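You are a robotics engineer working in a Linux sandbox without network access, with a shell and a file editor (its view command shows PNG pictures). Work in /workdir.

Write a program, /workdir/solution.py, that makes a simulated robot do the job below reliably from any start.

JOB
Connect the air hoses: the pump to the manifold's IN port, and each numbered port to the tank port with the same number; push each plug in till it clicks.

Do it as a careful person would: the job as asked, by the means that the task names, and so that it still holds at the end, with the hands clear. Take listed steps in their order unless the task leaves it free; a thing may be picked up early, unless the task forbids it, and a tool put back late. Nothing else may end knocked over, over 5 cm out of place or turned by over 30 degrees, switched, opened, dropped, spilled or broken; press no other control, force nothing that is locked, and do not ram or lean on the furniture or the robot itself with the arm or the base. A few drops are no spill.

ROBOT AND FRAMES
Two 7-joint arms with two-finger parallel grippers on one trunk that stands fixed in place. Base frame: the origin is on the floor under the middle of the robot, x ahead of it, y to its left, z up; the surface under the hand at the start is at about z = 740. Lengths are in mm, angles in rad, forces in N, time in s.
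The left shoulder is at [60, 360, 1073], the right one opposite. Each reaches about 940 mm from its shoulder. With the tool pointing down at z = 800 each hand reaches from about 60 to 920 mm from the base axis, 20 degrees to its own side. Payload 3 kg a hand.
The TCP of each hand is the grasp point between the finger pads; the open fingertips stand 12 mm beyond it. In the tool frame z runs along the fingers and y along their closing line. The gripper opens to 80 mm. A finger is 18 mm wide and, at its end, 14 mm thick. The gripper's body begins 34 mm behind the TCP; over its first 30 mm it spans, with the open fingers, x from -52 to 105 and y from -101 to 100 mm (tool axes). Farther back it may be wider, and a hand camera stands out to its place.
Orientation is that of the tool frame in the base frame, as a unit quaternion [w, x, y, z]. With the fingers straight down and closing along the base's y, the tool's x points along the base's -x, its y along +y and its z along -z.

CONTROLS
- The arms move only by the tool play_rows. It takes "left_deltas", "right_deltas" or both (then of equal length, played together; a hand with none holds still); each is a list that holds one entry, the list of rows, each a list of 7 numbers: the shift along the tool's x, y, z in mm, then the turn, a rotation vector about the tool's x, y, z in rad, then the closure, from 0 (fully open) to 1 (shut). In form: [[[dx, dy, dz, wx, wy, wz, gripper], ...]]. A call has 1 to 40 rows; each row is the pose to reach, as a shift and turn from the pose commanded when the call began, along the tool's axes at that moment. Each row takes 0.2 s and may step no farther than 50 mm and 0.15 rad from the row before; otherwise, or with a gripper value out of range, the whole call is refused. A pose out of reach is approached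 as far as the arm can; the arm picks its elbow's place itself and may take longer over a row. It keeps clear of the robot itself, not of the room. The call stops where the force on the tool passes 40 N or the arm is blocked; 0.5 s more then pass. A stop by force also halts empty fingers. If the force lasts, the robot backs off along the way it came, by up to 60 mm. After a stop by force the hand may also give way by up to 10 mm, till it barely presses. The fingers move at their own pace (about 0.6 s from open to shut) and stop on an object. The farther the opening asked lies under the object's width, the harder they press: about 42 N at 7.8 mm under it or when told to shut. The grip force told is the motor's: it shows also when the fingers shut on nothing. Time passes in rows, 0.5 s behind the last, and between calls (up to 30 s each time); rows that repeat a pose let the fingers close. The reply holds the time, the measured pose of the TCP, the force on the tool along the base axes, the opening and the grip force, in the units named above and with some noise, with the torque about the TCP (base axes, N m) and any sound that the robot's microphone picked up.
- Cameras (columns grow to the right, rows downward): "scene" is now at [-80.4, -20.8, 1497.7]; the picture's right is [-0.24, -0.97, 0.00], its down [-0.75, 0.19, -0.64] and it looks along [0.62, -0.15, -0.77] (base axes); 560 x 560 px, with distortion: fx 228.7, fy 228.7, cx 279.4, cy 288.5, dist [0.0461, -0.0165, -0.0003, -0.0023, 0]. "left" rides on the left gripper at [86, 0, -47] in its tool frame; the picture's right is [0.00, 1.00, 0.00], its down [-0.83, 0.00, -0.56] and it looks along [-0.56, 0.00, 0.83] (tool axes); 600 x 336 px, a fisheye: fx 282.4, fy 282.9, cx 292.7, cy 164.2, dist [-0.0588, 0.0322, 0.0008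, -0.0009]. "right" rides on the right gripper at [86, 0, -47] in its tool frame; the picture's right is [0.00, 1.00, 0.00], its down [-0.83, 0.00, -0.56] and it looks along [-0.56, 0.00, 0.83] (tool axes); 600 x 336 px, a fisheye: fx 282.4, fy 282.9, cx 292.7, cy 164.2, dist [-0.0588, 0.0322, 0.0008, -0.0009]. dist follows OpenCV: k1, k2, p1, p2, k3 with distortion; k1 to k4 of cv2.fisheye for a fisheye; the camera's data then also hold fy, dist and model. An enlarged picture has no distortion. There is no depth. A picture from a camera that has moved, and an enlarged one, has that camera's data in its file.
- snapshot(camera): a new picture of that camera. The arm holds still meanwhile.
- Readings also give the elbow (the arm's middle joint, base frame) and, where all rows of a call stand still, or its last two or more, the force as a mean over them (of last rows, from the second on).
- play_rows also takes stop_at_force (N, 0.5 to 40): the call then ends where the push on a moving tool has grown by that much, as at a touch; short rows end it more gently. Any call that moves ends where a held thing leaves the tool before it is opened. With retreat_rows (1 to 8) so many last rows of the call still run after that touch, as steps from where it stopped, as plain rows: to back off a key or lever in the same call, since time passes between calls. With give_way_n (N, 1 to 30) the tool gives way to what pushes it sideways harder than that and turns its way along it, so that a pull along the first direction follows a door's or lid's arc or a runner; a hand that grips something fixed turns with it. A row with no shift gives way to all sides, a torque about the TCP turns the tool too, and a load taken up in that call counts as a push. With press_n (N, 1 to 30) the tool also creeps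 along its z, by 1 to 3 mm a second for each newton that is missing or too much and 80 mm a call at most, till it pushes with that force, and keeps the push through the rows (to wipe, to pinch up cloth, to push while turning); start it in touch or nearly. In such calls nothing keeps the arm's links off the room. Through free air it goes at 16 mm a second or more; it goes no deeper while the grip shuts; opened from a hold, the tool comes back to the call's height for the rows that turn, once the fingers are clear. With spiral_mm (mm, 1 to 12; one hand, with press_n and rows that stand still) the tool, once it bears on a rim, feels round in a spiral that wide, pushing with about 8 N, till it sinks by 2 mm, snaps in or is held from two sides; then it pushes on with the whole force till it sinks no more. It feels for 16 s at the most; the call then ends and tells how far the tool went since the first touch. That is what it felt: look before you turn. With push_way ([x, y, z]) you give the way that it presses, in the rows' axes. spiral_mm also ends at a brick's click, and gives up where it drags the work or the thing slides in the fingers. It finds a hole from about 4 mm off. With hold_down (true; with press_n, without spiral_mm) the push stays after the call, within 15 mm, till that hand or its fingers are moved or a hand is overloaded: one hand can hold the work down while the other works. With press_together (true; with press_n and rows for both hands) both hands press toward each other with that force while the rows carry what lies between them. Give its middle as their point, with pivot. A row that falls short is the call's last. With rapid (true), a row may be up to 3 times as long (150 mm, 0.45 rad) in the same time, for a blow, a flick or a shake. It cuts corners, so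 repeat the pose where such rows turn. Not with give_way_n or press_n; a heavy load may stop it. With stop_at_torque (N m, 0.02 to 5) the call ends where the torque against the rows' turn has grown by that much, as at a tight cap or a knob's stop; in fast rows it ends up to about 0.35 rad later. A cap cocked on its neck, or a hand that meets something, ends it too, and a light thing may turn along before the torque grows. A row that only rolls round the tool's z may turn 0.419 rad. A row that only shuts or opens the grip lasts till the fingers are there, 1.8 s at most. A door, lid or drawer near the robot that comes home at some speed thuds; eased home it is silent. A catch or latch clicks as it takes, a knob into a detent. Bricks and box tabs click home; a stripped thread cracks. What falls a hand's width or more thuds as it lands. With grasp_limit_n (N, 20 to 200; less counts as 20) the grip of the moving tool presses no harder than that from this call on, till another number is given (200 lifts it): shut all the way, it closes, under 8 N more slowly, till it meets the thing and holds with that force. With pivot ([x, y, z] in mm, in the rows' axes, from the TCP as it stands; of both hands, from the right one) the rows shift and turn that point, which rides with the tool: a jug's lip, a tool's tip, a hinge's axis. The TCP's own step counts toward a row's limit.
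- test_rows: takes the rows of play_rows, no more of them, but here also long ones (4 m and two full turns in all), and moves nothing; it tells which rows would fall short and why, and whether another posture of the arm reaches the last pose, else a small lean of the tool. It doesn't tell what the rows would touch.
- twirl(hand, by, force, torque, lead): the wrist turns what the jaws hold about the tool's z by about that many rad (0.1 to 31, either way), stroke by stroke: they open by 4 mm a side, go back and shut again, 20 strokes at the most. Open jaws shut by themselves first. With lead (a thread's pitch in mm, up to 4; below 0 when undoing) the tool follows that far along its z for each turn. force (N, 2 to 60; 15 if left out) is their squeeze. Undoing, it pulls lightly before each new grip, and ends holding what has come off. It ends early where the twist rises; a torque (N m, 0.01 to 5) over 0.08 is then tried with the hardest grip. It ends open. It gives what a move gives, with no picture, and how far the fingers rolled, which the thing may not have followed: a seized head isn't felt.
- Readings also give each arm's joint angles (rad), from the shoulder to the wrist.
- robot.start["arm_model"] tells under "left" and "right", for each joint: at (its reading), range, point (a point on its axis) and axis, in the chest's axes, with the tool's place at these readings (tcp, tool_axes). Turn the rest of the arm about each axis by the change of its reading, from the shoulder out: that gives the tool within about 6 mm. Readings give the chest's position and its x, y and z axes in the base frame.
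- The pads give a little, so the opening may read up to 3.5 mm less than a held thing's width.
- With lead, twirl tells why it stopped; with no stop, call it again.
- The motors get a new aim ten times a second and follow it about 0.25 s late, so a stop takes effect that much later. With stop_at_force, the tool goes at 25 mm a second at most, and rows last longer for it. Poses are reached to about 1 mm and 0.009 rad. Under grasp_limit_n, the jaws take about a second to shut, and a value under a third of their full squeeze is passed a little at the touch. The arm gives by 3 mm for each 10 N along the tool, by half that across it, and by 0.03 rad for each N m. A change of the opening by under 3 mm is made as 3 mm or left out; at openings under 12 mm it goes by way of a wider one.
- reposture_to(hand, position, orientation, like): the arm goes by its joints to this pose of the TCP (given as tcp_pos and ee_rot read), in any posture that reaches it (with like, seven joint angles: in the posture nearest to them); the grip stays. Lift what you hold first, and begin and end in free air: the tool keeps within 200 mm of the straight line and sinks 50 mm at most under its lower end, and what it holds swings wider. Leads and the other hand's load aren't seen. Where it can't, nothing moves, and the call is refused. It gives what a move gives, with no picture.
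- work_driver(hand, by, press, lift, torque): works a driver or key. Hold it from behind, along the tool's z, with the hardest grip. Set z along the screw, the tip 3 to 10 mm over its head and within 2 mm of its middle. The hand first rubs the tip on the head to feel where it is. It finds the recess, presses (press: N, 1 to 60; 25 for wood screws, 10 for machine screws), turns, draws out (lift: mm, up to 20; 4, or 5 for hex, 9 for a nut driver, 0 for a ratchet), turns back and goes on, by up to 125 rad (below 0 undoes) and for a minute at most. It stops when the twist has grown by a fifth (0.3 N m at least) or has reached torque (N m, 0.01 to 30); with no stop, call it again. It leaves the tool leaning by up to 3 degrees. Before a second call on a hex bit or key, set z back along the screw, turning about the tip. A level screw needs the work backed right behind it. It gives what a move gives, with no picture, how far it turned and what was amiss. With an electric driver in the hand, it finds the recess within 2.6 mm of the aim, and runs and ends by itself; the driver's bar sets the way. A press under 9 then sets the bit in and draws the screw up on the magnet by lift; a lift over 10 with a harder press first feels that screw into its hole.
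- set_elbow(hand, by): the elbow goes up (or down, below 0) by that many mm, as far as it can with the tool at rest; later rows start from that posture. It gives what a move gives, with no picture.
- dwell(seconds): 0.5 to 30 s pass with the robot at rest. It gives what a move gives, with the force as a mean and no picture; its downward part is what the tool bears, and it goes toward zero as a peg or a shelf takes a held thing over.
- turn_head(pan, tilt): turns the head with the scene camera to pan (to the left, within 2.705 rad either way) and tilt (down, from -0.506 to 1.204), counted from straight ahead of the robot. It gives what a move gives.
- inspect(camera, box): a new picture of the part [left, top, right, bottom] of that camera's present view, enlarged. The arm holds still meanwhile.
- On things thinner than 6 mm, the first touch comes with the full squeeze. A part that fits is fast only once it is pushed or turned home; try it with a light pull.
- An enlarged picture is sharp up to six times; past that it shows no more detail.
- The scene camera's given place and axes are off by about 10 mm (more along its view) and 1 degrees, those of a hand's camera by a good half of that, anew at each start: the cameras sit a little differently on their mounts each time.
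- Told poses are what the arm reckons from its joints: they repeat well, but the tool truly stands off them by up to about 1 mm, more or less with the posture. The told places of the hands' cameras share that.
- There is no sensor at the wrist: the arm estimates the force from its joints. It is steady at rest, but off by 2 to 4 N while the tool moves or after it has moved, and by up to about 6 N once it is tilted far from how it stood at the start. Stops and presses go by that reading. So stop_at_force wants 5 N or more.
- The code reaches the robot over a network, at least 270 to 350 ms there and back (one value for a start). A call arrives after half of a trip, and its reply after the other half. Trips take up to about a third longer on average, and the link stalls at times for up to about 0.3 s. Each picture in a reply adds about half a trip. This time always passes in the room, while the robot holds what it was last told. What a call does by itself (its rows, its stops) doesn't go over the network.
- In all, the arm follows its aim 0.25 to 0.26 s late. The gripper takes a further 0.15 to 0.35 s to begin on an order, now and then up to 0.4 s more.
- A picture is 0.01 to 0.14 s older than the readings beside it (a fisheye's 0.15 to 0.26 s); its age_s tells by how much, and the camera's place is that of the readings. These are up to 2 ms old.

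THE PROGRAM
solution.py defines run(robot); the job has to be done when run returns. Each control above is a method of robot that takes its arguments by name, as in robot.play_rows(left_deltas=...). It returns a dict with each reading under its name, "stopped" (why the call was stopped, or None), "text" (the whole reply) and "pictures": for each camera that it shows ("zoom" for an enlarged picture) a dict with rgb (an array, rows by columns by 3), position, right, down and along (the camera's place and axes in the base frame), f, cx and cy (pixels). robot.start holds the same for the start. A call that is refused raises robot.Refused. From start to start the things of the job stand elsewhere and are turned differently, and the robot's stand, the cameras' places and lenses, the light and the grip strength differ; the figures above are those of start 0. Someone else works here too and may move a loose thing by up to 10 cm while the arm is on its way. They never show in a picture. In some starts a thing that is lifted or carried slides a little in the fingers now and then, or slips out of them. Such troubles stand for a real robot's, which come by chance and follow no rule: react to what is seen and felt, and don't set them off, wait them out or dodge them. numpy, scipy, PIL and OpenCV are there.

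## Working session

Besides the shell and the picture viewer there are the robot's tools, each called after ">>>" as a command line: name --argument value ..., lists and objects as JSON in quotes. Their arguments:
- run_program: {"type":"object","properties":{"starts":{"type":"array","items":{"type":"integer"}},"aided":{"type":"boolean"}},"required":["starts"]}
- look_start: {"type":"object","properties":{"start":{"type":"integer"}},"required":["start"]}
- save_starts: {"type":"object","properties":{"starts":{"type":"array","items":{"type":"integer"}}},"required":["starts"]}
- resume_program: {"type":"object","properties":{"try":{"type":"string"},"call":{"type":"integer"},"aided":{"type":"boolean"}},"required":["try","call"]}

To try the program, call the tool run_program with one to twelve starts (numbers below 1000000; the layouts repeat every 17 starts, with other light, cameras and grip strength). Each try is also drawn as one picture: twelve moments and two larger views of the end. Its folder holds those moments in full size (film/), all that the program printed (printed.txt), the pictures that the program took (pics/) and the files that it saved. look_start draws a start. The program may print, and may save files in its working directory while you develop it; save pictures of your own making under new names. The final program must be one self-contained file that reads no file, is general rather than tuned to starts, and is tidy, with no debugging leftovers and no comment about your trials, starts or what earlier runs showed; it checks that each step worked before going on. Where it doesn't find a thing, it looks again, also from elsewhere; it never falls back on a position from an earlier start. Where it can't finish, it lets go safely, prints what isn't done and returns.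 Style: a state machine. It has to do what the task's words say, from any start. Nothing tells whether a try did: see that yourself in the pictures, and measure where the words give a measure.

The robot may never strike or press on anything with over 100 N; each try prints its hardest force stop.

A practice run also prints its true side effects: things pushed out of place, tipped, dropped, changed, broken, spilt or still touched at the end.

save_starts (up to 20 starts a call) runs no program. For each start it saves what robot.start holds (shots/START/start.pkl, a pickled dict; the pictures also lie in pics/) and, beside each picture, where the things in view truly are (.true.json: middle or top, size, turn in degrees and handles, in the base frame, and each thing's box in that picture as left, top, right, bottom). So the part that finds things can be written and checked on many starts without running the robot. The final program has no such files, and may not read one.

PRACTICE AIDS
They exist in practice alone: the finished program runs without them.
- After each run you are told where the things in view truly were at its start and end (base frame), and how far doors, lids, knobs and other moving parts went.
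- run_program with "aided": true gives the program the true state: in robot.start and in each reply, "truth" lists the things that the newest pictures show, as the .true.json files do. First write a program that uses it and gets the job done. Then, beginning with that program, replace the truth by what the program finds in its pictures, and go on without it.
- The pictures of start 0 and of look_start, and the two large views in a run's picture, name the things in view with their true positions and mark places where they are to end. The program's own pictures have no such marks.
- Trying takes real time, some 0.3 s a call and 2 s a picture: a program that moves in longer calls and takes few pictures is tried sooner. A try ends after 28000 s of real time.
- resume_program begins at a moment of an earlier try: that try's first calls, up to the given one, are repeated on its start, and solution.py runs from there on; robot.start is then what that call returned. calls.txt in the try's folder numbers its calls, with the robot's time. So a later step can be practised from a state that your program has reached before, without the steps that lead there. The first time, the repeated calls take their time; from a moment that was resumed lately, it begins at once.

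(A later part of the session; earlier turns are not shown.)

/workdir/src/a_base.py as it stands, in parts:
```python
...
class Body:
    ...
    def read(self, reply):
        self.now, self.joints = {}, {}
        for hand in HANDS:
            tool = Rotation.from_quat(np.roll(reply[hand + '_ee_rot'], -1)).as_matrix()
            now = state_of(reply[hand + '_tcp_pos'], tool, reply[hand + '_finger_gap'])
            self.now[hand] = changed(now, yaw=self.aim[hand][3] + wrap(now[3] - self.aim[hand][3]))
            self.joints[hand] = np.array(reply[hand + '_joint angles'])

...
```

```bash
cd /workdir && python3 - <<'EOF'
import re
for s in (34,38,39):
    L=open(f'runs/038_start{s}/log.txt').read().split('\n')
    for i,l in enumerate(L):
        if 'did not click' in l:
            j=i
            while not L[j].startswith('>> push'): j-=1
            print('=====',s)
            for k in list(range(j-3,j+1))+list(range(j+1,i,2)): print(L[k][:170])
EOF
```

```text
===== 34
   hold [ 1.5 -0.5 -1.4] nose [ 32.6  -0.3 -10.5] 11.4 true-model [-0.1  0.5  0.1] 90 [-0.   0.6  0.   2.2  0.  -0.3 -0. ]
>> line_up 352 713.2
   pitch 0.92 true 0 [-0.3  0.4 -0.1]
>> push 359 723.3 manifold -88.0
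      7.3 [ 4.9 -0.4 -1.2] [-4.6 -1.7  0.2] [[781.0, -223.0, -90.0]] [93] [ 0.1 -0.2] 
      9.67 [ 7.  -0.7 -1.5] [-7.8 -1.3  0.3] [[782.0, -223.0, -89.0]] [94] [ 0.1 -0.2] 
      11.51 [ 8.8 -0.5 -1.2] [-4.6 -1.   0.2] [[783.0, -223.0, -89.0]] [93] [ 0.1 -0.2] 
      12.92 [10.5 -0.7 -1.5] [-3.6 -0.1  0.8] [[784.0, -223.0, -89.0]] [94] [ 0.2 -0.2] 
      14.01 [11.2 -0.7 -1.7] [-6.  -2.5 -1. ] [[784.0, -223.0, -89.0]] [94] [ 0.2 -0.2] 
      14.91 [12.4 -0.7 -1.2] [-6.5 -2.4  0.5] [[785.0, -222.0, -88.0]] [94] [ 0.2 -0.2] 
      15.81 [13.6 -0.6 -1.5] [-4.1 -1.2 -0.9] [[786.0, -222.0, -88.0]] [94] [ 0.2 -0.2] 
      16.71 [14.4 -0.5 -1.1] [-3.9 -0.7 -0.8] [[786.0, -222.0, -88.0]] [94] [ 0.2 -0.2] 
      17.61 [15.  -0.6 -1.2] [-6.6 -0.7 -1.5] [[787.0, -222.0, -88.0]] [94] [ 0.2 -0.2] 
      18.51 [15.9 -0.7 -1.2] [-2.8 -0.7 -1.4] [[787.0, -222.0, -88.0]] [94] [ 0.2 -0.2] 
      19.41 [16.8 -0.7 -1.1] [-5.6 -0.9 -1.2] [[788.0, -222.0, -88.0]] [94] [ 0.2 -0.2] 
      20.31 [17.4 -0.5 -0.9] [-7.4  0.7 -2.3] [[788.0, -222.0, -87.0]] [94] [ 0.2 -0.2] 
      21.21 [18.8 -0.5 -0.7] [-3.8 -2.1 -1.7] [[789.0, -222.0, -87.0]] [94] [ 0.2 -0.2] 
      22.11 [19.3 -0.5 -0.8] [-7.  -2.3 -0.5] [[790.0, -222.0, -87.0]] [94] [ 0.2 -0.2] 
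      23.01 [20.2 -0.7 -0.6] [-3.6 -1.2 -1. ] [[790.0, -222.0, -87.0]] [94] [ 0.2 -0.2] 
      23.91 [21.5 -0.5 -0.5] [-5.  -2.5  0.4] [[791.0, -222.0, -87.0]] [94] [ 0.2 -0.2] 
      24.81 [22.1 -0.6 -0.5] [-7.7 -2.4 -0.8] [[791.0, -221.0, -86.0]] [94] [ 0.2 -0.2] 
      25.71 [22.9 -0.7 -0.4] [-7.  -2.8 -1.5] [[792.0, -221.0, -86.0]] [94] [ 0.2 -0.2] 
===== 38
   hold [ 1.5  2.  -0.7] nose [32.2  2.5 -9.2] 11.8 true-model [ 0.2 -1.5  0.3] 90 [ 0.8  0.8 -0.4  2.  -0.  -0.1  0.6]
>> line_up 408 899.2
   pitch 0.23 true 0 [ 0.5 -2.4 -0.7]
>> push 415 909.5 manifold 88.0
      7.3 [ 5.   1.2 -1.5] [-4.8  0.8  0.1] [] [93] [-0.1 -0.1] 
      9.67 [ 7.4  1.3 -1.1] [-6.   1.6 -0.7] [] [92] [-0.  -0.1] 
      11.51 [10.2  0.8 -0.4] [-3.1  4.7  0.6] [] [92] [ 0.  -0.1] 
      12.92 [11.5  0.7 -1. ] [-5.2  4.6 -0.8] [] [93] [ 0.1 -0.1] 
      14.01 [12.7  0.4 -0.8] [-1.8  3.4 -1.3] [] [93] [ 0.1 -0.1] 
      14.91 [13.5  0.4 -0.5] [-2.9  0.8 -0.6] [] [93] [ 0.2 -0.1] 
      15.81 [14.3  0.1 -0.4] [-3.1  2.7 -0.6] [] [93] [ 0.2 -0.1] 
      16.71 [15.2  0.1  0. ] [-2.   0.3 -0.2] [] [93] [ 0.2 -0.1] 
      17.61 [16.  -0.  -0.1] [-6.3  3.5 -0.6] [] [93] [ 0.3 -0.1] 
      18.51 [17.  -0.   0.1] [-4.7  1.5 -0.9] [] [93] [ 0.3 -0.1] 
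      19.41 [18.5 -0.   0.5] [-3.8  2.7 -0.4] [] [93] [ 0.4 -0.1] 
      20.31 [18.9  0.1  0.2] [-1.3  0.4  0.8] [] [93] [ 0.4 -0.1] 
      21.21 [20.2  0.   0.2] [-3.8 -0.5  2. ] [] [93] [ 0.5 -0.1] 
      22.11 [20.4  0.3  0.1] [-5.9  2.8 -2.1] [] [94] [ 0.5 -0.1] 
      23.01 [21.4  0.2  0.4] [-4.8  1.7  0.4] [] [94] [ 0.6 -0.1] 
      23.91 [22.3  0.2  0.7] [-6.7  1.9  0.4] [] [94] [ 0.7 -0. ] 
      24.81 [23.1  0.2  0.7] [-5.9  1.7  0.4] [] [94] [ 0.7 -0. ] 
      25.71 [24.   0.2  0.4] [-6.5  3.7 -0.5] [] [94] [ 0.8 -0. ] 
===== 38
   hold [ 1.5  0.9 -0.3] nose [32.2  1.4 -8.9] 11.8 true-model [ 0.2 -0.8 -0.8] 90 [ 0.8  0.8 -0.4  2.  -0.1 -0.1  0.6]
>> line_up 539 1289.5
   pitch 0.11 true 0 [ 0.5 -1.2 -0.7]
>> push 546 1300.2 pump 0.0
      7.3 [ 4.9  0.2 -1.2] [-3.9 -0.7 -2.8] [[789.0, -60.0, -88.0]] [91] [0. 0.] 
      9.67 [ 7.3 -0.  -1.5] [-4.3  0.7 -0.8] [[791.0, -60.0, -88.0]] [91] [0.1 0. ] 
      11.51 [ 9.4 -0.3 -1.6] [-3.3 -1.3  0.2] [[793.0, -60.0, -88.0]] [92] [0.1 0. ] 
      12.92 [10.6  0.1 -1.8] [-5.6 -3.5 -1.6] [[794.0, -60.0, -88.0]] [92] [0.1 0. ] 
      14.01 [12. -0. -2.] [-3.3 -0.2 -1.2] [[795.0, -60.0, -88.0]] [92] [0.2 0. ] 
      14.91 [13.5  0.3 -2.1] [-4.7  1.3 -3.6] [[796.0, -60.0, -88.0]] [93] [0.2 0. ] 
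      15.81 [14.5  0.2 -1.7] [-0.8  1.8 -2.2] [[798.0, -60.0, -88.0]] [92] [0.2 0. ] 
      16.71 [15.7 -0.1 -1. ] [-4.3  0.7 -5.5] [[799.0, -60.0, -88.0]] [91] [0.3 0. ] 
      17.61 [16.7  0.3 -0.4] [-4.2 -0.5 -3.5] [[800.0, -60.0, -88.0]] [91] [0.3 0. ] 
      18.51 [17.5 -0.4 -0.1] [-3.1  1.2 -3.9] [[801.0, -60.0, -87.0]] [91] [0.4 0. ] 
      19.41 [18.4  0.3 -0.4] [-2.6  0.1 -3.6] [[802.0, -60.0, -88.0]] [91] [0.4 0. ] 
      20.31 [19.8  0.2 -0.1] [-3.2  1.  -3.6] [[803.0, -60.0, -88.0]] [90] [0.4 0.1] 
===== 38
   hold [ 1.5  0.8 -1.1] nose [31.9  1.8 -9.5] 11.8 true-model [-0.5 -0.7  0. ] 90 [ 0.7  0.8 -0.4  2.  -0.  -0.1  0.5]
>> line_up 605 1484.0
   pitch 0.46 true 0 [ 0.1 -0.8 -0.1]
>> push 612 1494.8 pump 0.0
      7.3 [ 5.3  0.7 -0.8] [-4.5  1.4 -0.1] [[803.0, -60.0, -88.0]] [91] [0. 0.] 
      9.67 [ 7.4  0.3 -0.9] [-4.6 -0.7 -0.9] [[805.0, -60.0, -88.0]] [91] [0.1 0. ] 
      11.51 [ 9.2  0.7 -0.8] [-4.3 -1.1 -0.8] [[806.0, -60.0, -88.0]] [91] [0.1 0. ] 
      12.92 [10.5  1.  -0.7] [-8.5 -0.4 -0.8] [[807.0, -60.0, -88.0]] [91] [0.1 0. ] 
      14.01 [12.   0.7 -1. ] [-4.9 -1.  -1.3] [[808.0, -60.0, -88.0]] [91] [0.1 0. ] 
      14.91 [13.1  0.9 -0.9] [-4.4  0.9 -1.1] [[809.0, -60.0, -88.0]] [91] [0.2 0.1] 
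      15.81 [14.2  0.4 -1. ] [-4.  -0.9 -0.4] [[811.0, -60.0, -88.0]] [91] [0.2 0. ] 
      16.71 [15.6  0.4 -0.9] [-2.3  1.5 -2.3] [[812.0, -60.0, -88.0]] [91] [0.2 0.1] 
      17.61 [16.7  0.3 -0.5] [-4.4  0.6 -2. ] [[813.0, -60.0, -87.0]] [91] [0.3 0.1] 
      18.51 [18.3  0.8  0.3] [-3.  -1.5 -2.2] [[815.0, -59.0, -88.0]] [91] [0.3 0.1] 
      19.41 [19.3  0.6  0.6] [-3.2  0.3 -2.7] [[816.0, -60.0, -88.0]] [91] [0.3 0.1] 
      20.31 [19.7  0.5  0.3] [-3.3  0.3 -3. ] [[817.0, -60.0, -88.0]] [91] [0.4 0.1] 
===== 39
   hold [ 1.1 -0.4 -0.8] nose [ 31.7  -0.4 -10. ] 11.5 true-model [0.4 0.7 1.3] 94 [-0.   0.6  0.   2.3 -0.  -0.3  0. ]
>> line_up 342 749.2
   pitch 1.72 true 4 [-0.2  0.2 -0.3]
>> push 349 759.5 right tank 42.0
      7.3 [ 5.1 -0.1 -1.3] [-5.6  1.3 -1.5] [[774.0, -453.0, -90.0]] [94] [-0.1 -0.2] 
      9.67 [ 7.4  0.5 -1.2] [-7.6  4.9 -0.4] [[774.0, -453.0, -90.0]] [96] [-0.1 -0.2] 
      11.51 [ 8.8  0.8 -1.5] [-8.8  2.9 -0.8] [[775.0, -452.0, -91.0]] [95] [-0.1 -0.2] 
      12.92 [10.5  1.3 -1.1] [-10.2   1.6  -1. ] [[775.0, -452.0, -91.0]] [95] [-0.1 -0.2] 
      14.01 [11.2  1.7 -1. ] [-8.1  1.9 -1.2] [[776.0, -452.0, -91.0]] [94] [-0.2 -0.2] 
      14.91 [12.4  1.5 -1. ] [-7.8  1.1 -1.7] [[776.0, -452.0, -92.0]] [94] [-0.2 -0.2] 
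      15.81 [13.3  1.7 -1.1] [-9.4  2.8 -0.7] [[777.0, -452.0, -92.0]] [94] [-0.2 -0.2] 
      16.71 [14.3  1.8 -1. ] [-6.9  1.2 -1.2] [[777.0, -452.0, -92.0]] [94] [-0.2 -0.2] 
      17.61 [15.6  1.7 -0.8] [-7.8  3.3 -0.6] [[778.0, -453.0, -92.0]] [94] [-0.2 -0.2] 
      18.51 [16.8  1.8 -0.4] [-7.2  2.6 -1.8] [[779.0, -453.0, -92.0]] [93] [-0.2 -0.2] 
      19.41 [17.9  1.7 -0.3] [-4.3  5.2 -1.8] [[780.0, -453.0, -93.0]] [94] [-0.2 -0.2] 
      20.31 [18.9  1.5 -0.1] [-6.3  3.6 -2.1] [[781.0, -453.0, -93.0]] [93] [-0.2 -0.2] 
      21.21 [19.9  1.3 -0.3] [-6.3  2.9 -0.5] [[782.0, -454.0, -93.0]] [93] [-0.2 -0.2] 
      22.11 [20.7  1.1 -0.1] [-5.   2.7 -2.6] [[783.0, -454.0, -93.0]] [93] [-0.2 -0.2] 
      23.01 [21.6  1.2  0.1] [-6.2  3.4 -3.7] [[783.0, -454.0, -93.0]] [93] [-0.2 -0.2] 
      23.91 [23.   1.4 -0.1] [-5.6  1.2 -4. ] [[784.0, -454.0, -94.0]] [93] [-0.2 -0.2] 
      24.81 [23.4  1.1 -0.2] [-5.4  3.6 -1.7] [[785.0, -454.0, -94.0]] [93] [-0.2 -0.2] 
      25.71 [24.1  0.9  0.3] [-4.5  3.6 -2. ] [[786.0, -454.0, -94.0]] [93] [-0.2 -0.2] 
===== 39
   hold [ 0.9 -0.  -0.1] nose [32.  -0.4 -9.3] 11.8 true-model [-0.   0.1  0.2] 90 [ 0.9  0.8 -0.5  2.   0.  -0.   0.6]
>> line_up 509 1232.7
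   pitch -0.23 true 0 [0.1 0.1 0.1]
>> push 515 1242.0 manifold 88.0
      7.3 [ 4.7  0.4 -1.6] [-8.4  0.1 -0.9] [] [92] [-0.  -0.1] 
      9.67 [ 7.4  0.5 -1.1] [-5.4  0.3 -3.6] [] [92] [ 0.  -0.1] 
      11.51 [10.4  0.4 -0.8] [-3.   3.2 -1.2] [] [92] [ 0.1 -0.1] 
      12.92 [11.6 -0.  -0.8] [-4.9  3.6 -3.4] [] [93] [ 0.1 -0.1] 
      14.01 [12.7 -0.1 -0.9] [-4.4  2.3 -4.3] [] [93] [ 0.2 -0.1] 
      14.91 [13.4 -0.  -0.7] [-5.4  0.7 -1.3] [] [93] [ 0.2 -0.1] 
      15.81 [14.5 -0.2 -0.4] [-6.3  1.2 -0.5] [] [93] [ 0.3 -0.1] 
      16.71 [15.2 -0.1 -0.4] [-6.7  1.4 -1.2] [] [93] [ 0.3 -0.1] 
      17.61 [16.6 -0.3  0. ] [-5.8  1.3 -0.4] [] [93] [ 0.3 -0.1] 
      18.51 [17.  -0.2  0. ] [-3.7  2.  -1.1] [] [93] [ 0.4 -0.1] 
      19.41 [17.9 -0.3  0.2] [-5.9  2.5 -2. ] [] [94] [ 0.5 -0.1] 
      20.31 [18.9 -0.2  0.2] [-4.2  1.  -1.7] [] [94] [ 0.6 -0.1] 
      21.21 [19.8 -0.2  0.2] [-3.3  0.1 -1.3] [] [94] [ 0.6 -0.1] 
      22.11 [20.8 -0.3  0.2] [-4.   0.9 -0.7] [] [95] [ 0.7 -0. ] 
      23.01 [21.6 -0.4  0.3] [-6.   2.2 -1.1] [] [94] [ 0.8 -0. ] 
      23.91 [22.5 -0.2  0.4] [-4.8  1.6 -1.8] [] [94] [ 0.8 -0. ] 
      24.81 [23.1 -0.2  0.4] [-5.6  1.4 -2.4] [] [94] [0.9 0. ] 
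      25.71 [24.1 -0.4  0.5] [-7.6 -1.7 -3. ] [] [94] [0.9 0. ] 
```

```bash
cd /workdir && python3 - <<'EOF'
for s in (38,):
    L=open(f'runs/038_start{s}/log.txt').read().split('\n')
    on=False
    for i,l in enumerate(L):
        if l.startswith('>> push'):
            j=i+1
            while L[j].startswith('     '): j+=1
            if 'snap' in L[j-1]:
                print(L[i-1][:100]); print(l)
                for k in sorted(set(list(range(i+1,j,2))+[j-1])): print(L[k][:120])
EOF
```

```text
   pitch 0.46 true 1 [ 0.6 -1.2 -0.5]
>> push 104 203.6 manifold -44.0
      7.3 [ 5.5 -0.2 -1.4] [-2.4  1.1 -1.8] [[775.0, -239.0, -89.0]] [90] [-0.1 -0.2] 
      9.67 [ 7.7 -0.3 -1.1] [-3.2  0.2 -2.6] [[776.0, -239.0, -89.0]] [91] [-0.1 -0.2] 
      11.51 [ 9.2 -0.6 -1.2] [-3.2 -1.9 -1.3] [[776.0, -239.0, -88.0]] [91] [-0.  -0.2] 
      12.92 [10.7 -0.6 -1.4] [-6.5 -1.7 -2.1] [[777.0, -239.0, -88.0]] [90] [-0.  -0.2] 
      14.01 [12.1 -0.5 -1.4] [-3.3 -0.8 -3.3] [[777.0, -239.0, -88.0]] [91] [ 0.  -0.2] 
      14.91 [13.  -0.5 -1.4] [-3.3  0.4 -1.1] [[777.0, -239.0, -88.0]] [91] [ 0.1 -0.2] heard: snap
   pitch 0.46 true 0 [-0.2 -1.9 -0. ]
>> push 145 295.8 left tank 42.0
      7.3 [ 5.1  0.8 -0.3] [-3.7 -2.7 -0.1] [[781.0, 85.0, -90.0]] [89] [0.  0.4] 
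      9.67 [7.3 1.8 0.3] [-4.4  0.2  1.3] [[781.0, 85.0, -90.0]] [88] [0.  0.4] 
      11.51 [9.1 2.1 0.2] [-3.1  1.9 -0.7] [[782.0, 86.0, -91.0]] [88] [0.  0.4] 
      12.92 [10.5  2.1  0.6] [-4.6  1.3 -0.4] [[782.0, 85.0, -91.0]] [88] [0.1 0.4] 
      14.01 [12.2  1.9  0.3] [-3.7  2.1 -1.1] [[782.0, 85.0, -91.0]] [88] [0.1 0.4] heard: snap
   pitch 0.0 true 0 [ 0.1 -1.  -0.3]
>> push 182 379.5 right tank -42.0
      7.3 [ 5.2 -0.8 -1.7] [-4.6  1.7 -1. ] [[788.0, -466.0, -89.0]] [92] [-0.1 -0.2] 
      9.67 [ 7.3 -1.2 -1.7] [-6.5 -1.5 -1.6] [[789.0, -466.0, -88.0]] [92] [-0.1 -0.2] 
      11.51 [ 9.4 -1.4 -1.5] [-2.8 -0.9 -1. ] [[789.0, -466.0, -88.0]] [93] [-0.2 -0.2] 
      12.92 [11.1 -1.6 -1.3] [-3.6 -2.4 -1. ] [[790.0, -466.0, -88.0]] [93] [-0.2 -0.2] 
      14.01 [12.4 -1.7 -1.3] [-4.3 -1.7 -2.2] [[790.0, -466.0, -88.0]] [93] [-0.2 -0.2] heard: snap
   pitch 0.8 true 1 [ 0.1 -1.4 -0.5]
>> push 221 466.1 manifold 0.0
      7.3 [ 5.2  0.2 -1. ] [-6.5 -2.8 -1.6] [[779.0, -239.0, -88.0]] [90] [ 0.2 -0.2] 
      9.67 [ 7.1  0.3 -1.1] [-7.6 -1.4 -1.1] [[779.0, -239.0, -88.0]] [90] [ 0.2 -0.2] 
      11.51 [ 9.4  0.2 -1. ] [-5.1 -1.  -1.5] [[780.0, -239.0, -88.0]] [90] [ 0.2 -0.2] 
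      12.92 [10.7  0.4 -1. ] [-7.5 -1.8  0. ] [[780.0, -239.0, -88.0]] [90] [ 0.2 -0.2] 
      13.5 [11.3  0.3 -0.9] [-7.9 -3.2 -1.5] [[780.0, -238.0, -88.0]] [91] [ 0.3 -0.2] heard: snap
   pitch 0.23 true 0 [ 0.2 -1.8 -0.6]
>> push 256 543.6 manifold 44.0
      7.3 [ 5.   0.1 -1.1] [-6.2  0.  -1.3] [] [91] [-0.1 -0.2] 
      9.67 [ 7.1  0.7 -1.4] [-7.5 -1.5 -1.7] [] [92] [-0.  -0.2] 
      11.51 [ 9.4  0.9 -1.4] [-4.9 -0.1 -1.4] [] [92] [ 0.  -0.2] 
      12.92 [10.9  0.7 -1.2] [-3.8  1.1 -2.4] [] [92] [ 0.1 -0.2] heard: snap
   pitch 0.34 true 0 [-0.1 -1.3  0.1]
>> push 292 619.0 left tank -42.0
      7.3 [ 4.9  0.2 -0.2] [-6.8 -1.1  0.2] [[784.0, 85.0, -90.0]] [89] [0.  0.2] 
      9.67 [ 7.5 -0.3 -0.5] [-5.9 -1.5 -1.3] [[785.0, 85.0, -90.0]] [90] [0.1 0.2] 
      11.51 [ 9.2 -0.5 -0.4] [-4.5 -1.6 -1.7] [[785.0, 85.0, -90.0]] [91] [0.1 0.2] 
      12.26 [10.2 -0.7 -0.7] [-6.8 -2.8 -1. ] [[785.0, 85.0, -90.0]] [91] [0.1 0.2] heard: snap
   pitch 0.23 true 0 [ 0.6 -1.2 -0.1]
>> push 328 692.5 right tank 42.0
      7.3 [ 4.5  0.5 -2.1] [-6.  -2.2 -2.3] [[791.0, -466.0, -88.0]] [93] [-0.1 -0.2] 
      9.67 [ 6.8  1.3 -2.1] [-4.8  0.5 -1.8] [[792.0, -465.0, -89.0]] [94] [-0.2 -0.2] 
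      11.51 [ 8.1  1.4 -2. ] [-6.1 -0.7 -1.2] [[792.0, -465.0, -89.0]] [94] [-0.2 -0.2] 
      12.92 [10.3  1.8 -2.1] [-5.6 -0.1 -2.1] [[793.0, -465.0, -89.0]] [93] [-0.2 -0.2] 
      14.01 [11.4  2.  -1.7] [-6.   0.8 -1. ] [[793.0, -465.0, -89.0]] [93] [-0.2 -0.2] 
      14.91 [13.   1.9 -1.6] [-4.   2.6 -1. ] [[793.0, -465.0, -89.0]] [93] [-0.2 -0.2] 
      15.36 [13.4  1.7 -1.9] [-2.8  3.2 -1.2] [[793.0, -465.0, -89.0]] [93] [-0.2 -0.2] heard: snap
   pitch 0.34 true 0 [ 0.1 -0.5 -0.6]
>> push 369 789.9 manifold -88.0
      7.3 [ 4.9  0.2 -1.4] [-6.3 -1.2  0.3] [[784.0, -238.0, -89.0]] [93] [ 0.1 -0.2] 
      9.67 [ 7.3  0.2 -1.8] [-7.2 -1.7  0.3] [[785.0, -238.0, -88.0]] [93] [ 0.1 -0.2] 
      11.51 [ 9.5  0.4 -1.3] [-2.7 -2.9 -2.3] [[786.0, -238.0, -88.0]] [93] [ 0.2 -0.2] 
      12.92 [11.4  0.3 -1.1] [-2.5 -1.1 -0.5] [[787.0, -238.0, -88.0]] [94] [ 0.2 -0.2] 
      14.01 [12.1  0.5 -1. ] [-2.9 -0.3 -0.2] [[787.0, -238.0, -88.0]] [94] [ 0.2 -0.2] 
      14.91 [13.   0.3 -0.7] [-3.6 -0.5 -2.7] [[787.0, -238.0, -88.0]] [93] [ 0.2 -0.2] 
      15.81 [14.1  0.2 -0.7] [-4.2 -1.5 -1.7] [[788.0, -238.0, -88.0]] [93] [ 0.2 -0.2] 
      16.71 [15.1  0.3 -0.2] [-2.3 -0.9 -1.7] [[788.0, -238.0, -88.0]] [93] [ 0.1 -0.2] 
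      17.61 [16.   0.4 -0.2] [-5.  -1.7 -2.4] [[788.0, -238.0, -88.0]] [93] [ 0.2 -0.2] heard: snap
   pitch 1.95 true 2 [-0.4 -1.1 -0.1]
>> push 494 1164.9 manifold 88.0
      7.3 [ 5.1  0.3 -1. ] [-5.7  0.5 -1.3] [] [91] [ 0. -0.] 
      9.67 [ 7.3  0.2 -1.1] [-5.7 -1.5  0.1] [] [92] [ 0. -0.] 
      11.51 [ 9.1  0.4 -1.5] [-4.9 -1.9 -0.8] [] [92] [ 0.1 -0. ] 
      12.92 [11.3  0.3 -1.4] [-5.3  0.3 -0.4] [] [93] [ 0.1 -0. ] 
      14.01 [12.8  0.1 -0.8] [-1.4  3.2 -3.2] [] [92] [ 0.1 -0. ] 
      14.91 [13.4 -0.1 -0.5] [-3.8  1.5 -0.3] [] [93] [ 0.2 -0. ] 
      15.81 [14.8 -0.1 -0.3] [-4.2  3.2 -1.8] [] [92] [0.2 0. ] 
      16.71 [15.8 -0.4 -0. ] [-2.4  1.9 -2. ] [] [92] [0.2 0. ] 
      17.61 [16.8 -0.7  0.1] [-2.6  3.2  0.1] [] [93] [0.2 0. ] 
      18.51 [17.9 -0.7  0.1] [-2.   1.   0.2] [] [93] [0.3 0. ] 
      18.96 [18.3 -0.9  0.1] [-3.5 -0.6  2.2] [] [93] [0.3 0. ] heard: snap
   pitch 0.57 true 0 [-0.  -1.3 -0.1]
>> push 687 1710.0 pump 0.0
      7.3 [4.6 0.4 0.2] [-4.4 -0.2 -0.9] [[816.0, -59.0, -88.0]] [89] [0. 0.] 
      9.67 [ 7.4  0.7 -0.3] [-6.1 -0.6 -2.3] [[818.0, -59.0, -88.0]] [91] [0.  0.1] 
      11.51 [ 9.   1.1 -0.5] [-1.6 -0.7 -0.2] [[819.0, -59.0, -88.0]] [91] [0.1 0.1] 
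      12.92 [10.3  1.2 -0.4] [-5.2  0.4  1. ] [[820.0, -59.0, -88.0]] [91] [0.1 0.1] 
      14.01 [12.4  0.6 -0.8] [-3.7 -0.7 -1. ] [[821.0, -59.0, -88.0]] [91] [0.1 0.1] 
      14.91 [14.2  0.7 -0.2] [-1.3  0.3 -2.1] [[822.0, -59.0, -88.0]] [91] [0.1 0.1] 
      15.81 [15.4  0.3  0.2] [-1.9 -0.9 -3.6] [[823.0, -59.0, -88.0]] [91] [0.2 0.1] heard: snap
```

```bash
cd /workdir && ls runs/038_start38 runs/038_start38/pics | head -40; grep -n "" runs/038_start38/calls.txt | sed -n '536,550p' | cut -c1-250; ls tmp | head -80
```

```text
runs/038_start38:
calls.txt
film
film.png
log.txt
pics
printed.txt
solution.py

runs/038_start38/pics:
000_left.json
000_left.png
000_right.json
000_right.png
000_scene.json
000_scene.png
003_scene.json
003_scene.png
004_zoom.json
004_zoom.png
005_zoom.json
005_zoom.png
006_zoom.json
006_zoom.png
010_zoom.json
010_zoom.png
014_zoom.json
014_zoom.png
017_zoom.json
017_zoom.png
021_zoom.json
021_zoom.png
025_zoom.json
025_zoom.png
029_zoom.json
029_zoom.png
033_zoom.json
033_zoom.png
037_zoom.json
037_zoom.png
536:536 1287.8 s reposture_to
537:537 1289.5 s play_rows
538:538 1289.8 s inspect
539:539 1290.4 s inspect
540:540 1292.5 s play_rows
541:541 1292.9 s inspect
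542:542 1294.2 s play_rows
543:543 1295.4 s play_rows
544:544 1296.7 s play_rows
545:545 1297.9 s play_rows
546:546 1300.2 s play_rows
547:547 1304.2 s play_rows
548:548 1308.3 s play_rows
549:549 1312.4 s play_rows
550:550 1316.5 s play_rows
L.py
a.png
b.png
ba.py
bin.py
c1.py
cal.pkl
cal.py
e16.py
e17.py
e18.py
faults.py
grid.py
h0.png
h1.png
h2.png
h3.png
h4.png
k1.py
l.txt
lib0.py
m0.png
m1.png
m1.py
m2.py
mk7.sh
mkx.sh
mont.py
p1.py
p2.py
p3.py
p4.py
p5.py
p6.py
pk.py
ring0.py
shares.py
tile.py
v.py
v2.py
x1.py
x2.py
x3.py
x4.py
x5.py
x6.py
x7.py
```

```bash
cd /workdir && ls -d runs/* | tr '\n' ' '; for f in tmp/e16.py tmp/e17.py tmp/e18.py; do echo "=== $f"; tail -45 $f | cut -c1-200; done
```

```text
runs/002_start1 runs/003_start0 runs/004_start0 runs/005_start0 runs/006_start0 runs/007_start0 runs/008_start0 runs/009_start0 runs/010_start0 runs/011_start0 runs/012_start0 runs/013_start0 runs/014_start0 runs/015_start0 runs/016_start0 runs/017_start10 runs/017_start14 runs/017_start2 runs/017_start3 runs/017_start7 runs/017_start8 runs/018_start2 runs/019_start0 runs/019_start2 runs/020_start0 runs/021_start0 runs/022_start0 runs/023_start0 runs/024_start0 runs/025_start0 runs/026_start0 runs/027_start0 runs/027_start3 runs/027_start7 runs/028_start0 runs/028_start3 runs/028_start7 runs/029_start0 runs/029_start3 runs/029_start7 runs/030_start0 runs/031_start0 runs/032_start0 runs/033_start0 runs/034_start10 runs/034_start3 runs/035_start10 runs/035_start3 runs/036_start18 runs/036_start22 runs/036_start26 runs/036_start31 runs/037_start22 runs/037_start26 runs/038_start34 runs/038_start35 runs/038_start36 runs/038_start38 runs/038_start39 runs/038_start40 === tmp/e16.py
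    log['cal']=[]
    for dyaw,tilt,roll,dist,off in [(0.8,0.3,0,240,0),(0.5,0.58,0.5,200,0),(0,0.58,0,170,0),(-0.5,0.58,-0.5,200,0),(-0.8,0.3,0,240,0),(0,0.0,0,230,0),(0,0.45,0.6,220,0),(0,0.45,-0.6,220,0)]:
        s=pose((0,0,0),yaw+dyaw,tilt,roll); T=axes(s); pc,Rc=b.mount['right']
        s[:3]=M-T@Rc[:,2]*dist-T@pc
        print(s)
        P({'right':[s]})
        log['cal'].append(b.look('right',[M+V*d for d in(-105,105)]+list(cube(M,40))).data)
    for path in ([pose((470,-250,900),-1.57,0.58),pose((470,-250,765),-1.57,0.58)],[pose((400,-100,900),-1.7,0.58),pose((400,-100,765),-1.7,0.58)],[pose((764,147,900),0,0.58),pose((764,147,797),0,0.58
        st=b.steps({'right':path},200,0.6)[:,0]
        r=robot.test_rows(right_deltas=[b.rows('right',st)]); print({k:v for k,v in r.items() if k not in('truth',)})
    face=M@U
    lanes=[115,175,270,325,380]
    hi=lambda s:changed(s,z=850)
    for k in (4,3,2):
        paths={}
        for h,p in zip(HANDS,pl[k]):
            out=1 if h=='left' else -1
            y=yaw+(np.pi/2 if (h=='right' or k!=3) else -np.pi/2)
            s=pose(p+V*(-1.5*out),y,gap=26); s[2]=760
            paths[h]=s
        P({h:[hi(s),changed(s,z=785)] for h,s in paths.items()})
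        P({h:[s,changed(s,gap=0)] for h,s in paths.items()},step=12)
        goal={h:changed(s,U*(face-lanes[k]-s[:3]@U),z=756.5,gap=0) for h,s in paths.items()}
        P({h:[changed(s,z=790,gap=0),changed(goal[h],z=790),changed(goal[h],z=765),goal[h],changed(goal[h],gap=26),changed(goal[h],z=800,gap=26)] for h,s in paths.items()},step=30)
    P({h:[changed(b.aim[h],z=900,yaw=yaw,tilt=0.48)] for h in HANDS})
    for k in (1,0):
        paths={}
        for h,p in zip(HANDS,pl[k]):
            out=1 if h=='left' else -1
            s=pose(p-V*out*45+U*15,yaw,0.48,gap=20); s[2]=761.5
            paths[h]=s
        P({h:[changed(s,z=800),changed(s,z=775)] for h,s in paths.items()})
        P({h:[s] for h,s in paths.items()},step=5)
        goal={h:changed(s,U*(face-lanes[k]+9-s[:3]@U)) for h,s in paths.items()}
        P({h:[goal[h],changed(goal[h],U*4),changed(goal[h],U*4,z=800)] for h in HANDS},step=12)
    P({'left':[changed(b.aim['left'],(-60,0,100)),pose((450,400,1050))],'right':[changed(b.aim['right'],(-60,0,100)),pose((600,-400,1050))]})
    t=tiles('staged')
    pl=np.array([x['centre'] for x in t if x['name']=='hose plug']).reshape(5,2,3); print(pl.tolist())
    log['close']=[]
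    for k,e in((0,1),(1,1),(2,1),(3,1),(4,1)):
        s=pose((0,0,0),yaw-np.pi/2,-0.1,gap=30); T=axes(s); pc,Rc=b.mount['right']
        s[:3]=pl[k,e]+UP*150+V*35-T@pc
        P({'right':[s]})
        log['close'].append(b.look('right',cube(pl[k,e],55)).data)
    pickle.dump(log,open('log.pkl','wb'))
=== tmp/e17.py
    M=(a+c)/2+U*50-V*97; M[2]=787
    log['cal']=[]
    for dyaw,tilt,roll,dist,off in [(0.8,0.3,0,240,0),(0.5,0.58,0.5,200,0),(0,0.45,0.6,220,0),(0,0.58,0,170,0),(0,0.0,0,230,0),(0,0.45,-0.6,220,0),(-0.5,0.58,-0.5,200,0),(-0.8,0.3,0,240,0)]:
        s=pose((0,0,0),yaw+dyaw,tilt,roll); T=axes(s); pc,Rc=b.mount['right']
        s[:3]=M-T@Rc[:,2]*dist-T@pc
        P({'right':[s]})
        log['cal'].append(b.look('right',[M+V*d for d in(-105,105)]+list(cube(M,40))).data)
    for path in ([pose((400,0,900),-2.3,0.58),pose((400,0,765),-2.3,0.58)],[pose((700,140,900),-1.57,0.58),pose((700,140,765),-1.57,0.58)],[pose((764,147,900),0,0.58),pose((764,147,797),0,0.58),pose((
        st=b.steps({'right':path},200,0.6)[:,0]
        r=robot.test_rows(right_deltas=[b.rows('right',st)]); print({k:v for k,v in r.items() if k not in('truth',)})
    face=M@U
    lanes=[115,175,270,325,380]
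    hi=lambda s:changed(s,z=850)
    for k in (4,3,2):
        paths={}
        for h,p in zip(HANDS,pl[k]):
            out=1 if h=='left' else -1
            y=yaw+(np.pi/2 if (h=='right' or k!=3) else -np.pi/2)
            s=pose(p+V*(-1.5*out),y,gap=26); s[2]=760
            paths[h]=s
        P({h:[hi(s),changed(s,z=785)] for h,s in paths.items()})
        P({h:[s,changed(s,gap=0)] for h,s in paths.items()},step=12)
        goal={h:changed(s,U*(face-lanes[k]-s[:3]@U),z=756.5,gap=0) for h,s in paths.items()}
        P({h:[changed(s,z=790,gap=0),changed(goal[h],z=790),changed(goal[h],z=765),goal[h],changed(goal[h],gap=26),changed(goal[h],z=800,gap=26)] for h,s in paths.items()},step=30)
    P({h:[changed(b.aim[h],z=900,yaw=yaw,tilt=0.48)] for h in HANDS})
    for k in (1,0):
        paths={}
        for h,p in zip(HANDS,pl[k]):
            out=1 if h=='left' else -1
            s=pose(p-V*out*100+U*17,yaw,0.48,gap=80); s[2]=761.5
            paths[h]=s
        P({h:[changed(s,z=800),changed(s,z=775)] for h,s in paths.items()})
        P({h:[s] for h,s in paths.items()},step=5)
        goal={h:changed(s,U*(face-lanes[k]+9-s[:3]@U)) for h,s in paths.items()}
        P({h:[goal[h],changed(goal[h],U*4),changed(goal[h],U*4,z=800)] for h in HANDS},step=12)
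    P({'left':[changed(b.aim['left'],(-60,0,100)),pose((450,400,1050))],'right':[changed(b.aim['right'],(-60,0,100)),pose((600,-400,1050))]})
    t=tiles('staged')
    pl=np.array([x['centre'] for x in t if x['name']=='hose plug']).reshape(5,2,3); print(pl.tolist())
    log['close']=[]
    for k,e in((0,1),(1,1),(3,1),(4,1)):
        s=pose((0,0,0),yaw-np.pi/2,-0.1,gap=30); T=axes(s); pc,Rc=b.mount['right']
        s[:3]=pl[k,e]+UP*150+V*35-T@pc
        P({'right':[s]})
        log['close'].append(b.look('right',cube(pl[k,e],55)).data)
    pickle.dump(log,open('log.pkl','wb'))
=== tmp/e18.py

np.set_printoptions(precision=2,suppress=True,linewidth=200)
import pickle
def cube(c,r): return np.array(c)+r*np.array([[1,0,0],[-1,0,0],[0,1,0],[0,-1,0],[0,0,1],[0,0,-1]])
def run(robot):
    b=Body(robot); log=[]
    b.play({'left':[pose((450,400,1050))],'right':[pose((600,-400,1050))]})
    t=robot.snapshot(camera='scene')['truth']
    pl=np.array([x['centre'] for x in t if x['name']=='hose plug']).reshape(5,2,3)
    a,c=pl.mean(0); yaw=np.arctan2(*(a-c)[1::-1])-np.pi/2; U,V=heading(yaw),across(yaw)
    M=pl.mean((0,1))+U*(50+76)-V*57; M[2]=787
    def at(dyaw,tilt,roll,dist):
        s=pose((0,0,0),yaw+dyaw,tilt,roll); T=axes(s); pc,Rc=b.mount['right']
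        s[:3]=M-T@Rc[:,2]*dist-T@pc; return s
    for other in [(0,0.45,0.6,220),(0,0.45,-0.6,220),(0,0,0,230),(0.7,0.3,0,260)]:
        b.play({'right':[at(*other)]})
        b.play({'right':[at(0,0.58,0,170)]})
        for k in range(3):
            v=b.look('right',[M+V*d for d in(-60,60)])
            r=[c for c,q in rings_on_face(v,M,yaw,20)]
            print(other,k,v.told_place,v.told_axes[:,2]*100,r[0])
        print(b.now['right']-b.aim['right'],b.reply['right_joint angles'])
```

View /workdir/runs/038_start38/film.png

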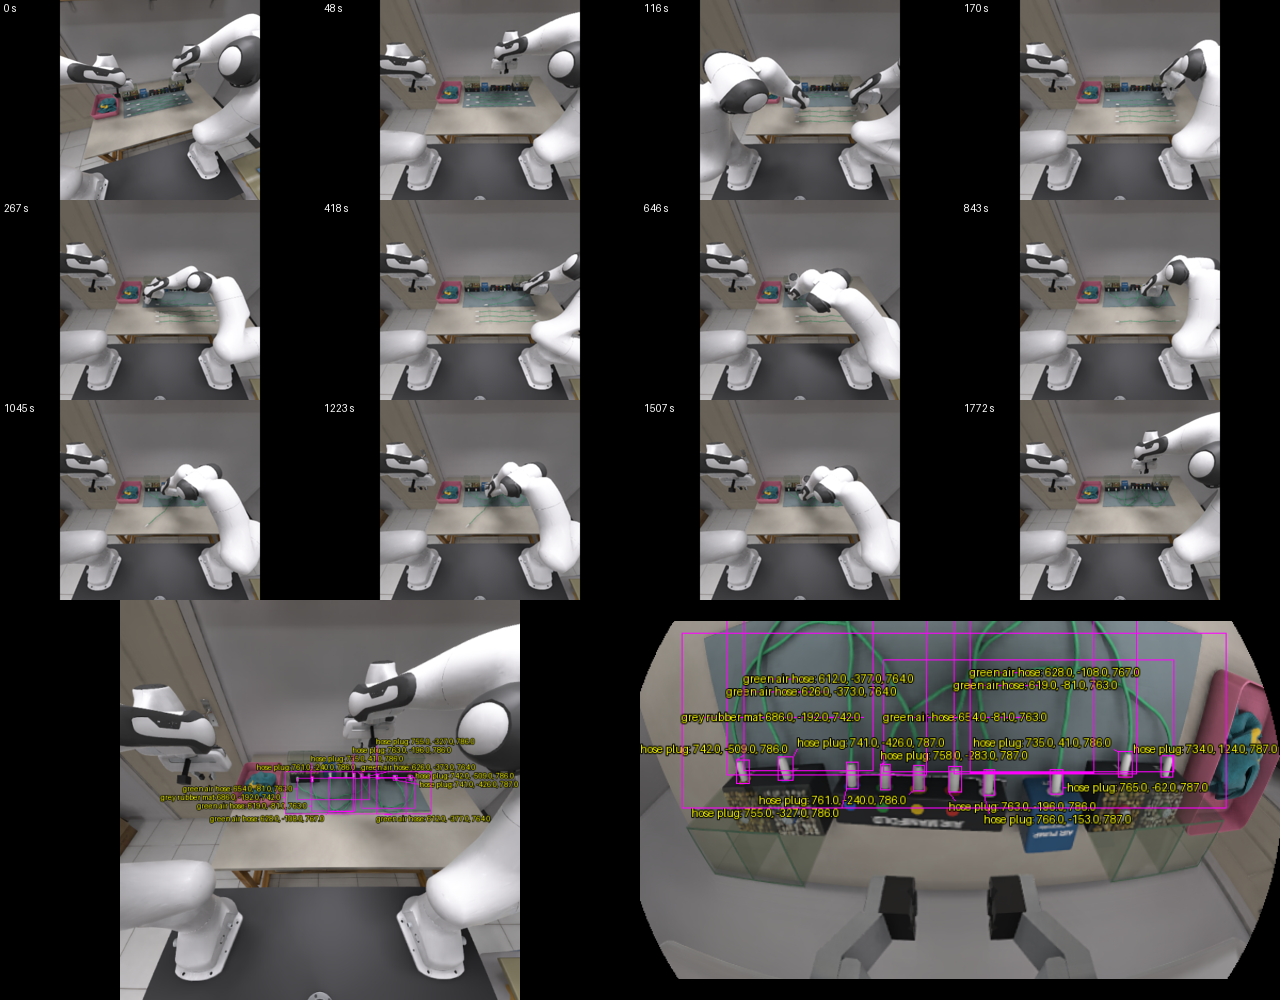

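```bash
cd /workdir && for r in 006 007 008 009 010 011 012 013 014 015; do echo "=== $r $(wc -l < runs/${r}_start0/printed.txt) lines, $(wc -l < runs/${r}_start0/calls.txt) calls"; tail -12 runs/${r}_start0/solution.py | cut -c1-170; done 2>&1 | head -150
```

```text
=== 006 17 lines, 31 calls
def run(robot):
    b=Rb(robot)
    b.go('left',[450,350,1050],toolR())
    T=np.array([737,-228,783.])
    for h,T in (('right',np.array([737,-228,783.])),('left',np.array([737,0,783.]))):
      for yaw,tilt,roll,dist in ((0,0.3,0,220),(0.6,0.1,0,220),(-0.6,0.1,0,220),(0,0.35,0.4,230),(0,0.35,-0.4,230),(0,0.0,0,220),(0,0.55,0,230)):
        R=toolR(yaw,tilt); R=R@Ro.from_rotvec(np.array([-0.56,0,0.83])*roll).as_matrix()
        view=R@np.array([-0.64,0,0.77])
        p=T-view*dist-R@[86,0,-47]
        b.go(h,p,R,g=0)
        robot.inspect(camera=h,box=[190,100,400,260])
      b.go(h,[450,-450 if h=='right' else 350,1000],toolR())
=== 007 18 lines, 5 calls
    plugs(robot.snapshot(camera='right')); robot.inspect(camera='right',box=[230,200,360,336])
    b.zoom('scene',[650,-380,780],40,sc)
    w=Ri.T@[1,0,0]
    r=robot.play_rows(right_deltas=[[[0,0,0,0,0,0,1]]*10],press_n=25,spiral_mm=4,push_way=list(map(float,w))); b.say('right',r)
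    b.P['right']=(np.array(r['right_tcp_pos']),Ri)
    plugs(robot.snapshot(camera='right')); robot.inspect(camera='right',box=[230,200,360,336])
    b.go('right',g=0.65,hold=1)
    b.go('right',b.P['right'][0]+[-20,0,60])
    b.go('right',[600,-408,900],toolR())
    plugs(robot.snapshot(camera='right'))
    b.go('right',[450,-500,1000],toolR())
    b.zoom('scene',[650,-250,780],70,sc)
=== 008 20 lines, 30 calls
    plugs(robot.snapshot(camera='right')); robot.inspect(camera='right',box=[230,200,360,336])
    b.zoom('scene',[650,-380,780],40,sc)
    w=Ri.T@[1,0,0]
    r=robot.play_rows(right_deltas=[[[0,0,0,0,0,0,1]]*10],press_n=25,spiral_mm=4,push_way=list(map(float,w))); b.say('right',r)
    b.P['right']=(np.array(r['right_tcp_pos']),Ri)
    plugs(robot.snapshot(camera='right')); robot.inspect(camera='right',box=[230,200,360,336])
    b.go('right',g=0.65,hold=1)
    b.go('right',b.P['right'][0]+[-20,0,60])
    b.go('right',[600,-408,900],toolR())
    plugs(robot.snapshot(camera='right'))
    b.go('right',[450,-500,1000],toolR())
    b.zoom('scene',[650,-250,780],70,sc)
=== 009 47 lines, 46 calls
    b.go('right',[690,y,z],Ri)
    b.go('right',[702,y,z],Ri)
    plugs(robot.snapshot(camera='right'))
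    for x in np.arange(704,724,1.0):
        r=b.go('right',[x,y,z],Ri,hold=2); print('   cmd',x,end=' '); plugs(r)
        if r['right_wrist_force'][0]<-28: break
    robot.inspect(camera='right',box=[230,200,360,336])
    b.go('right',g=0.65,hold=1)
    b.go('right',b.P['right'][0]+[-20,0,60])
    b.go('right',[680,y,850],toolR())
    plugs(robot.snapshot(camera='right'))
    robot.inspect(camera='right',box=[230,170,360,300])
=== 010 20 lines, 46 calls
    b.go('right',[690,y,z],Ri,quiet=True)
    b.go('right',[702,y,z],Ri,quiet=True)
    robot.snapshot(camera='right')
    for x in np.arange(705,725,1.0):
        r=b.go('right',[x,y,z],Ri,hold=2,quiet=True); print(x,end=' '); brief(r)
        if r['right_wrist_force'][0]<-28: break
    b.go('right',g=0.65,hold=1,quiet=True)
    b.go('right',b.P['right'][0]+[-20,0,60],quiet=True)
    b.go('right',[710,y,850],toolR(0,-0.3),quiet=True)
    robot.inspect(camera='right',box=[230,130,360,260])
    b.go('right',[600,-400,1000],toolR(0,0.3),quiet=True)
    robot.snapshot(camera='right')
=== 011 17 lines, 51 calls
    Ri=toolR(0,th)
    y=-222.3; z=797.5
    b.P['right']=(np.array([714,y,z]),Ri)
    print([t for t in robot.start['truth'] if 'hose' not in t['name']])
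    for x,dz in [(714,2),(715,4),(716,6),(717,8),(718,9),(719,10),(720,11),(721,12),(722,13),(723,14),(724,15),(725,16),(726,16),(727,16),(728,16),(729,16)]:
        r=b.go('right',[x,y,z-dz],Ri,hold=2,quiet=True); print(x,dz,end=' '); brief(r)
        if r['right_wrist_force'][0]<-28: break
    robot.inspect(camera='right',box=[230,200,360,336])
    b.go('right',g=0.65,hold=1,quiet=True)
    b.go('right',b.P['right'][0]+[-20,0,60],quiet=True)
    b.go('right',[710,y,850],toolR(0,-0.3),quiet=True)
    robot.inspect(camera='right',box=[230,150,360,280])
=== 012 33 lines, 53 calls
    b.go('right',[620,y,850],Ri,quiet=True)
    b.go('right',[690,y,z],Ri)
    b.go('left',[650,200,1050],toolR(),g=1)
    b.go('left',[785,100,950],toolR())
    b.go('left',[785,100,918],toolR())
    r=robot.play_rows(left_deltas=[[[0,0,0,0,0,0,1]]*12],press_n=28,hold_down=True); b.say('left',r)
    b.go('right',[700,y,z],Ri)
    robot.snapshot(camera='right')
    for x in np.arange(703,730,1.0):
        r=b.go('right',[x,y,z],Ri,hold=2,quiet=True); print(x,end=' '); brief(r)
        if r['right_wrist_force'][0]<-28: break
    robot.inspect(camera='right',box=[230,200,360,336])
=== 013 10 lines, 39 calls
            for a in (0.33,0.67,1,0.67,0.33,0,-0.33,-0.67,-1,-0.67,-0.33,0):
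                rows.append([0,0,0,*map(float,R0.T@np.array(axis)*amp*a),1])
        r=robot.play_rows(right_deltas=[rows+[rows[-1]]*2],pivot=list(map(float,R0.T@np.array(piv))))
        brief(r)
    print('twist')
    for x in (714.5,715.5,716.5):
        brief(b.go('right',[x,y,z],Ri,hold=2,quiet=True))
        wig([1,0,0],0.3,[20,0,-10.5],2)
    print('yaw')
    wig([0,0,1],0.06,[28,0,-10.5],2)
    wig([0,0,1],0.12,[28,0,-10.5],1)
    robot.inspect(camera='right',box=[230,200,360,336])
=== 014 9 lines, 43 calls
        A=[0.5,1,0.5,0,-0.5,-1,-0.5,0]*cycles
        for i,a in enumerate(A):
            rows.append([*map(float,R0.T@np.array(axis)*adv*(i+1)/len(A)),*map(float,R0.T@np.array(axis)*amp*a),1])
        r=robot.play_rows(right_deltas=[rows],pivot=list(map(float,R0.T@np.array(piv))))
        b.P['right']=(p0+np.array(axis)*adv,R0)
        print(r['t'],b.P['right'][0][0],end=' '); brief(r)
    for k in range(9):
        wig([1,0,0],0.28,[20,0,-10.5],1,1.0)
    b.go('right',g=0.65,hold=1,quiet=True)
    b.go('right',b.P['right'][0]+[-20,0,60],quiet=True)
    b.go('right',[725,y,850],toolR(0,-0.3),quiet=True)
    robot.inspect(camera='right',box=[230,150,360,280])
=== 015 0 lines, 11 calls
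    C=np.array(sc['position'])
    b.go('left',[600,330,1050],toolR(),quiet=True)
    robot.inspect(camera='left',box=[150,0,450,250])
    b.go('left',[500,100,880],toolR(0.9,0.3),quiet=True)
    robot.inspect(camera='left',box=[150,20,450,300])
    b.go('left',[250,520,1050],toolR(),quiet=True)
    b.go('right',[450,-250,1100],toolR(-2.4,0),quiet=True)
    b.zoom('scene',[450,-250,1160],40,sc)
    b.go('right',[350,-700,1050],toolR(),quiet=True)
    robot.snapshot(camera='scene')
    b.zoom('scene',[600,100,750],75,sc)
    b.zoom('scene',[600,-350,750],65,sc)
```

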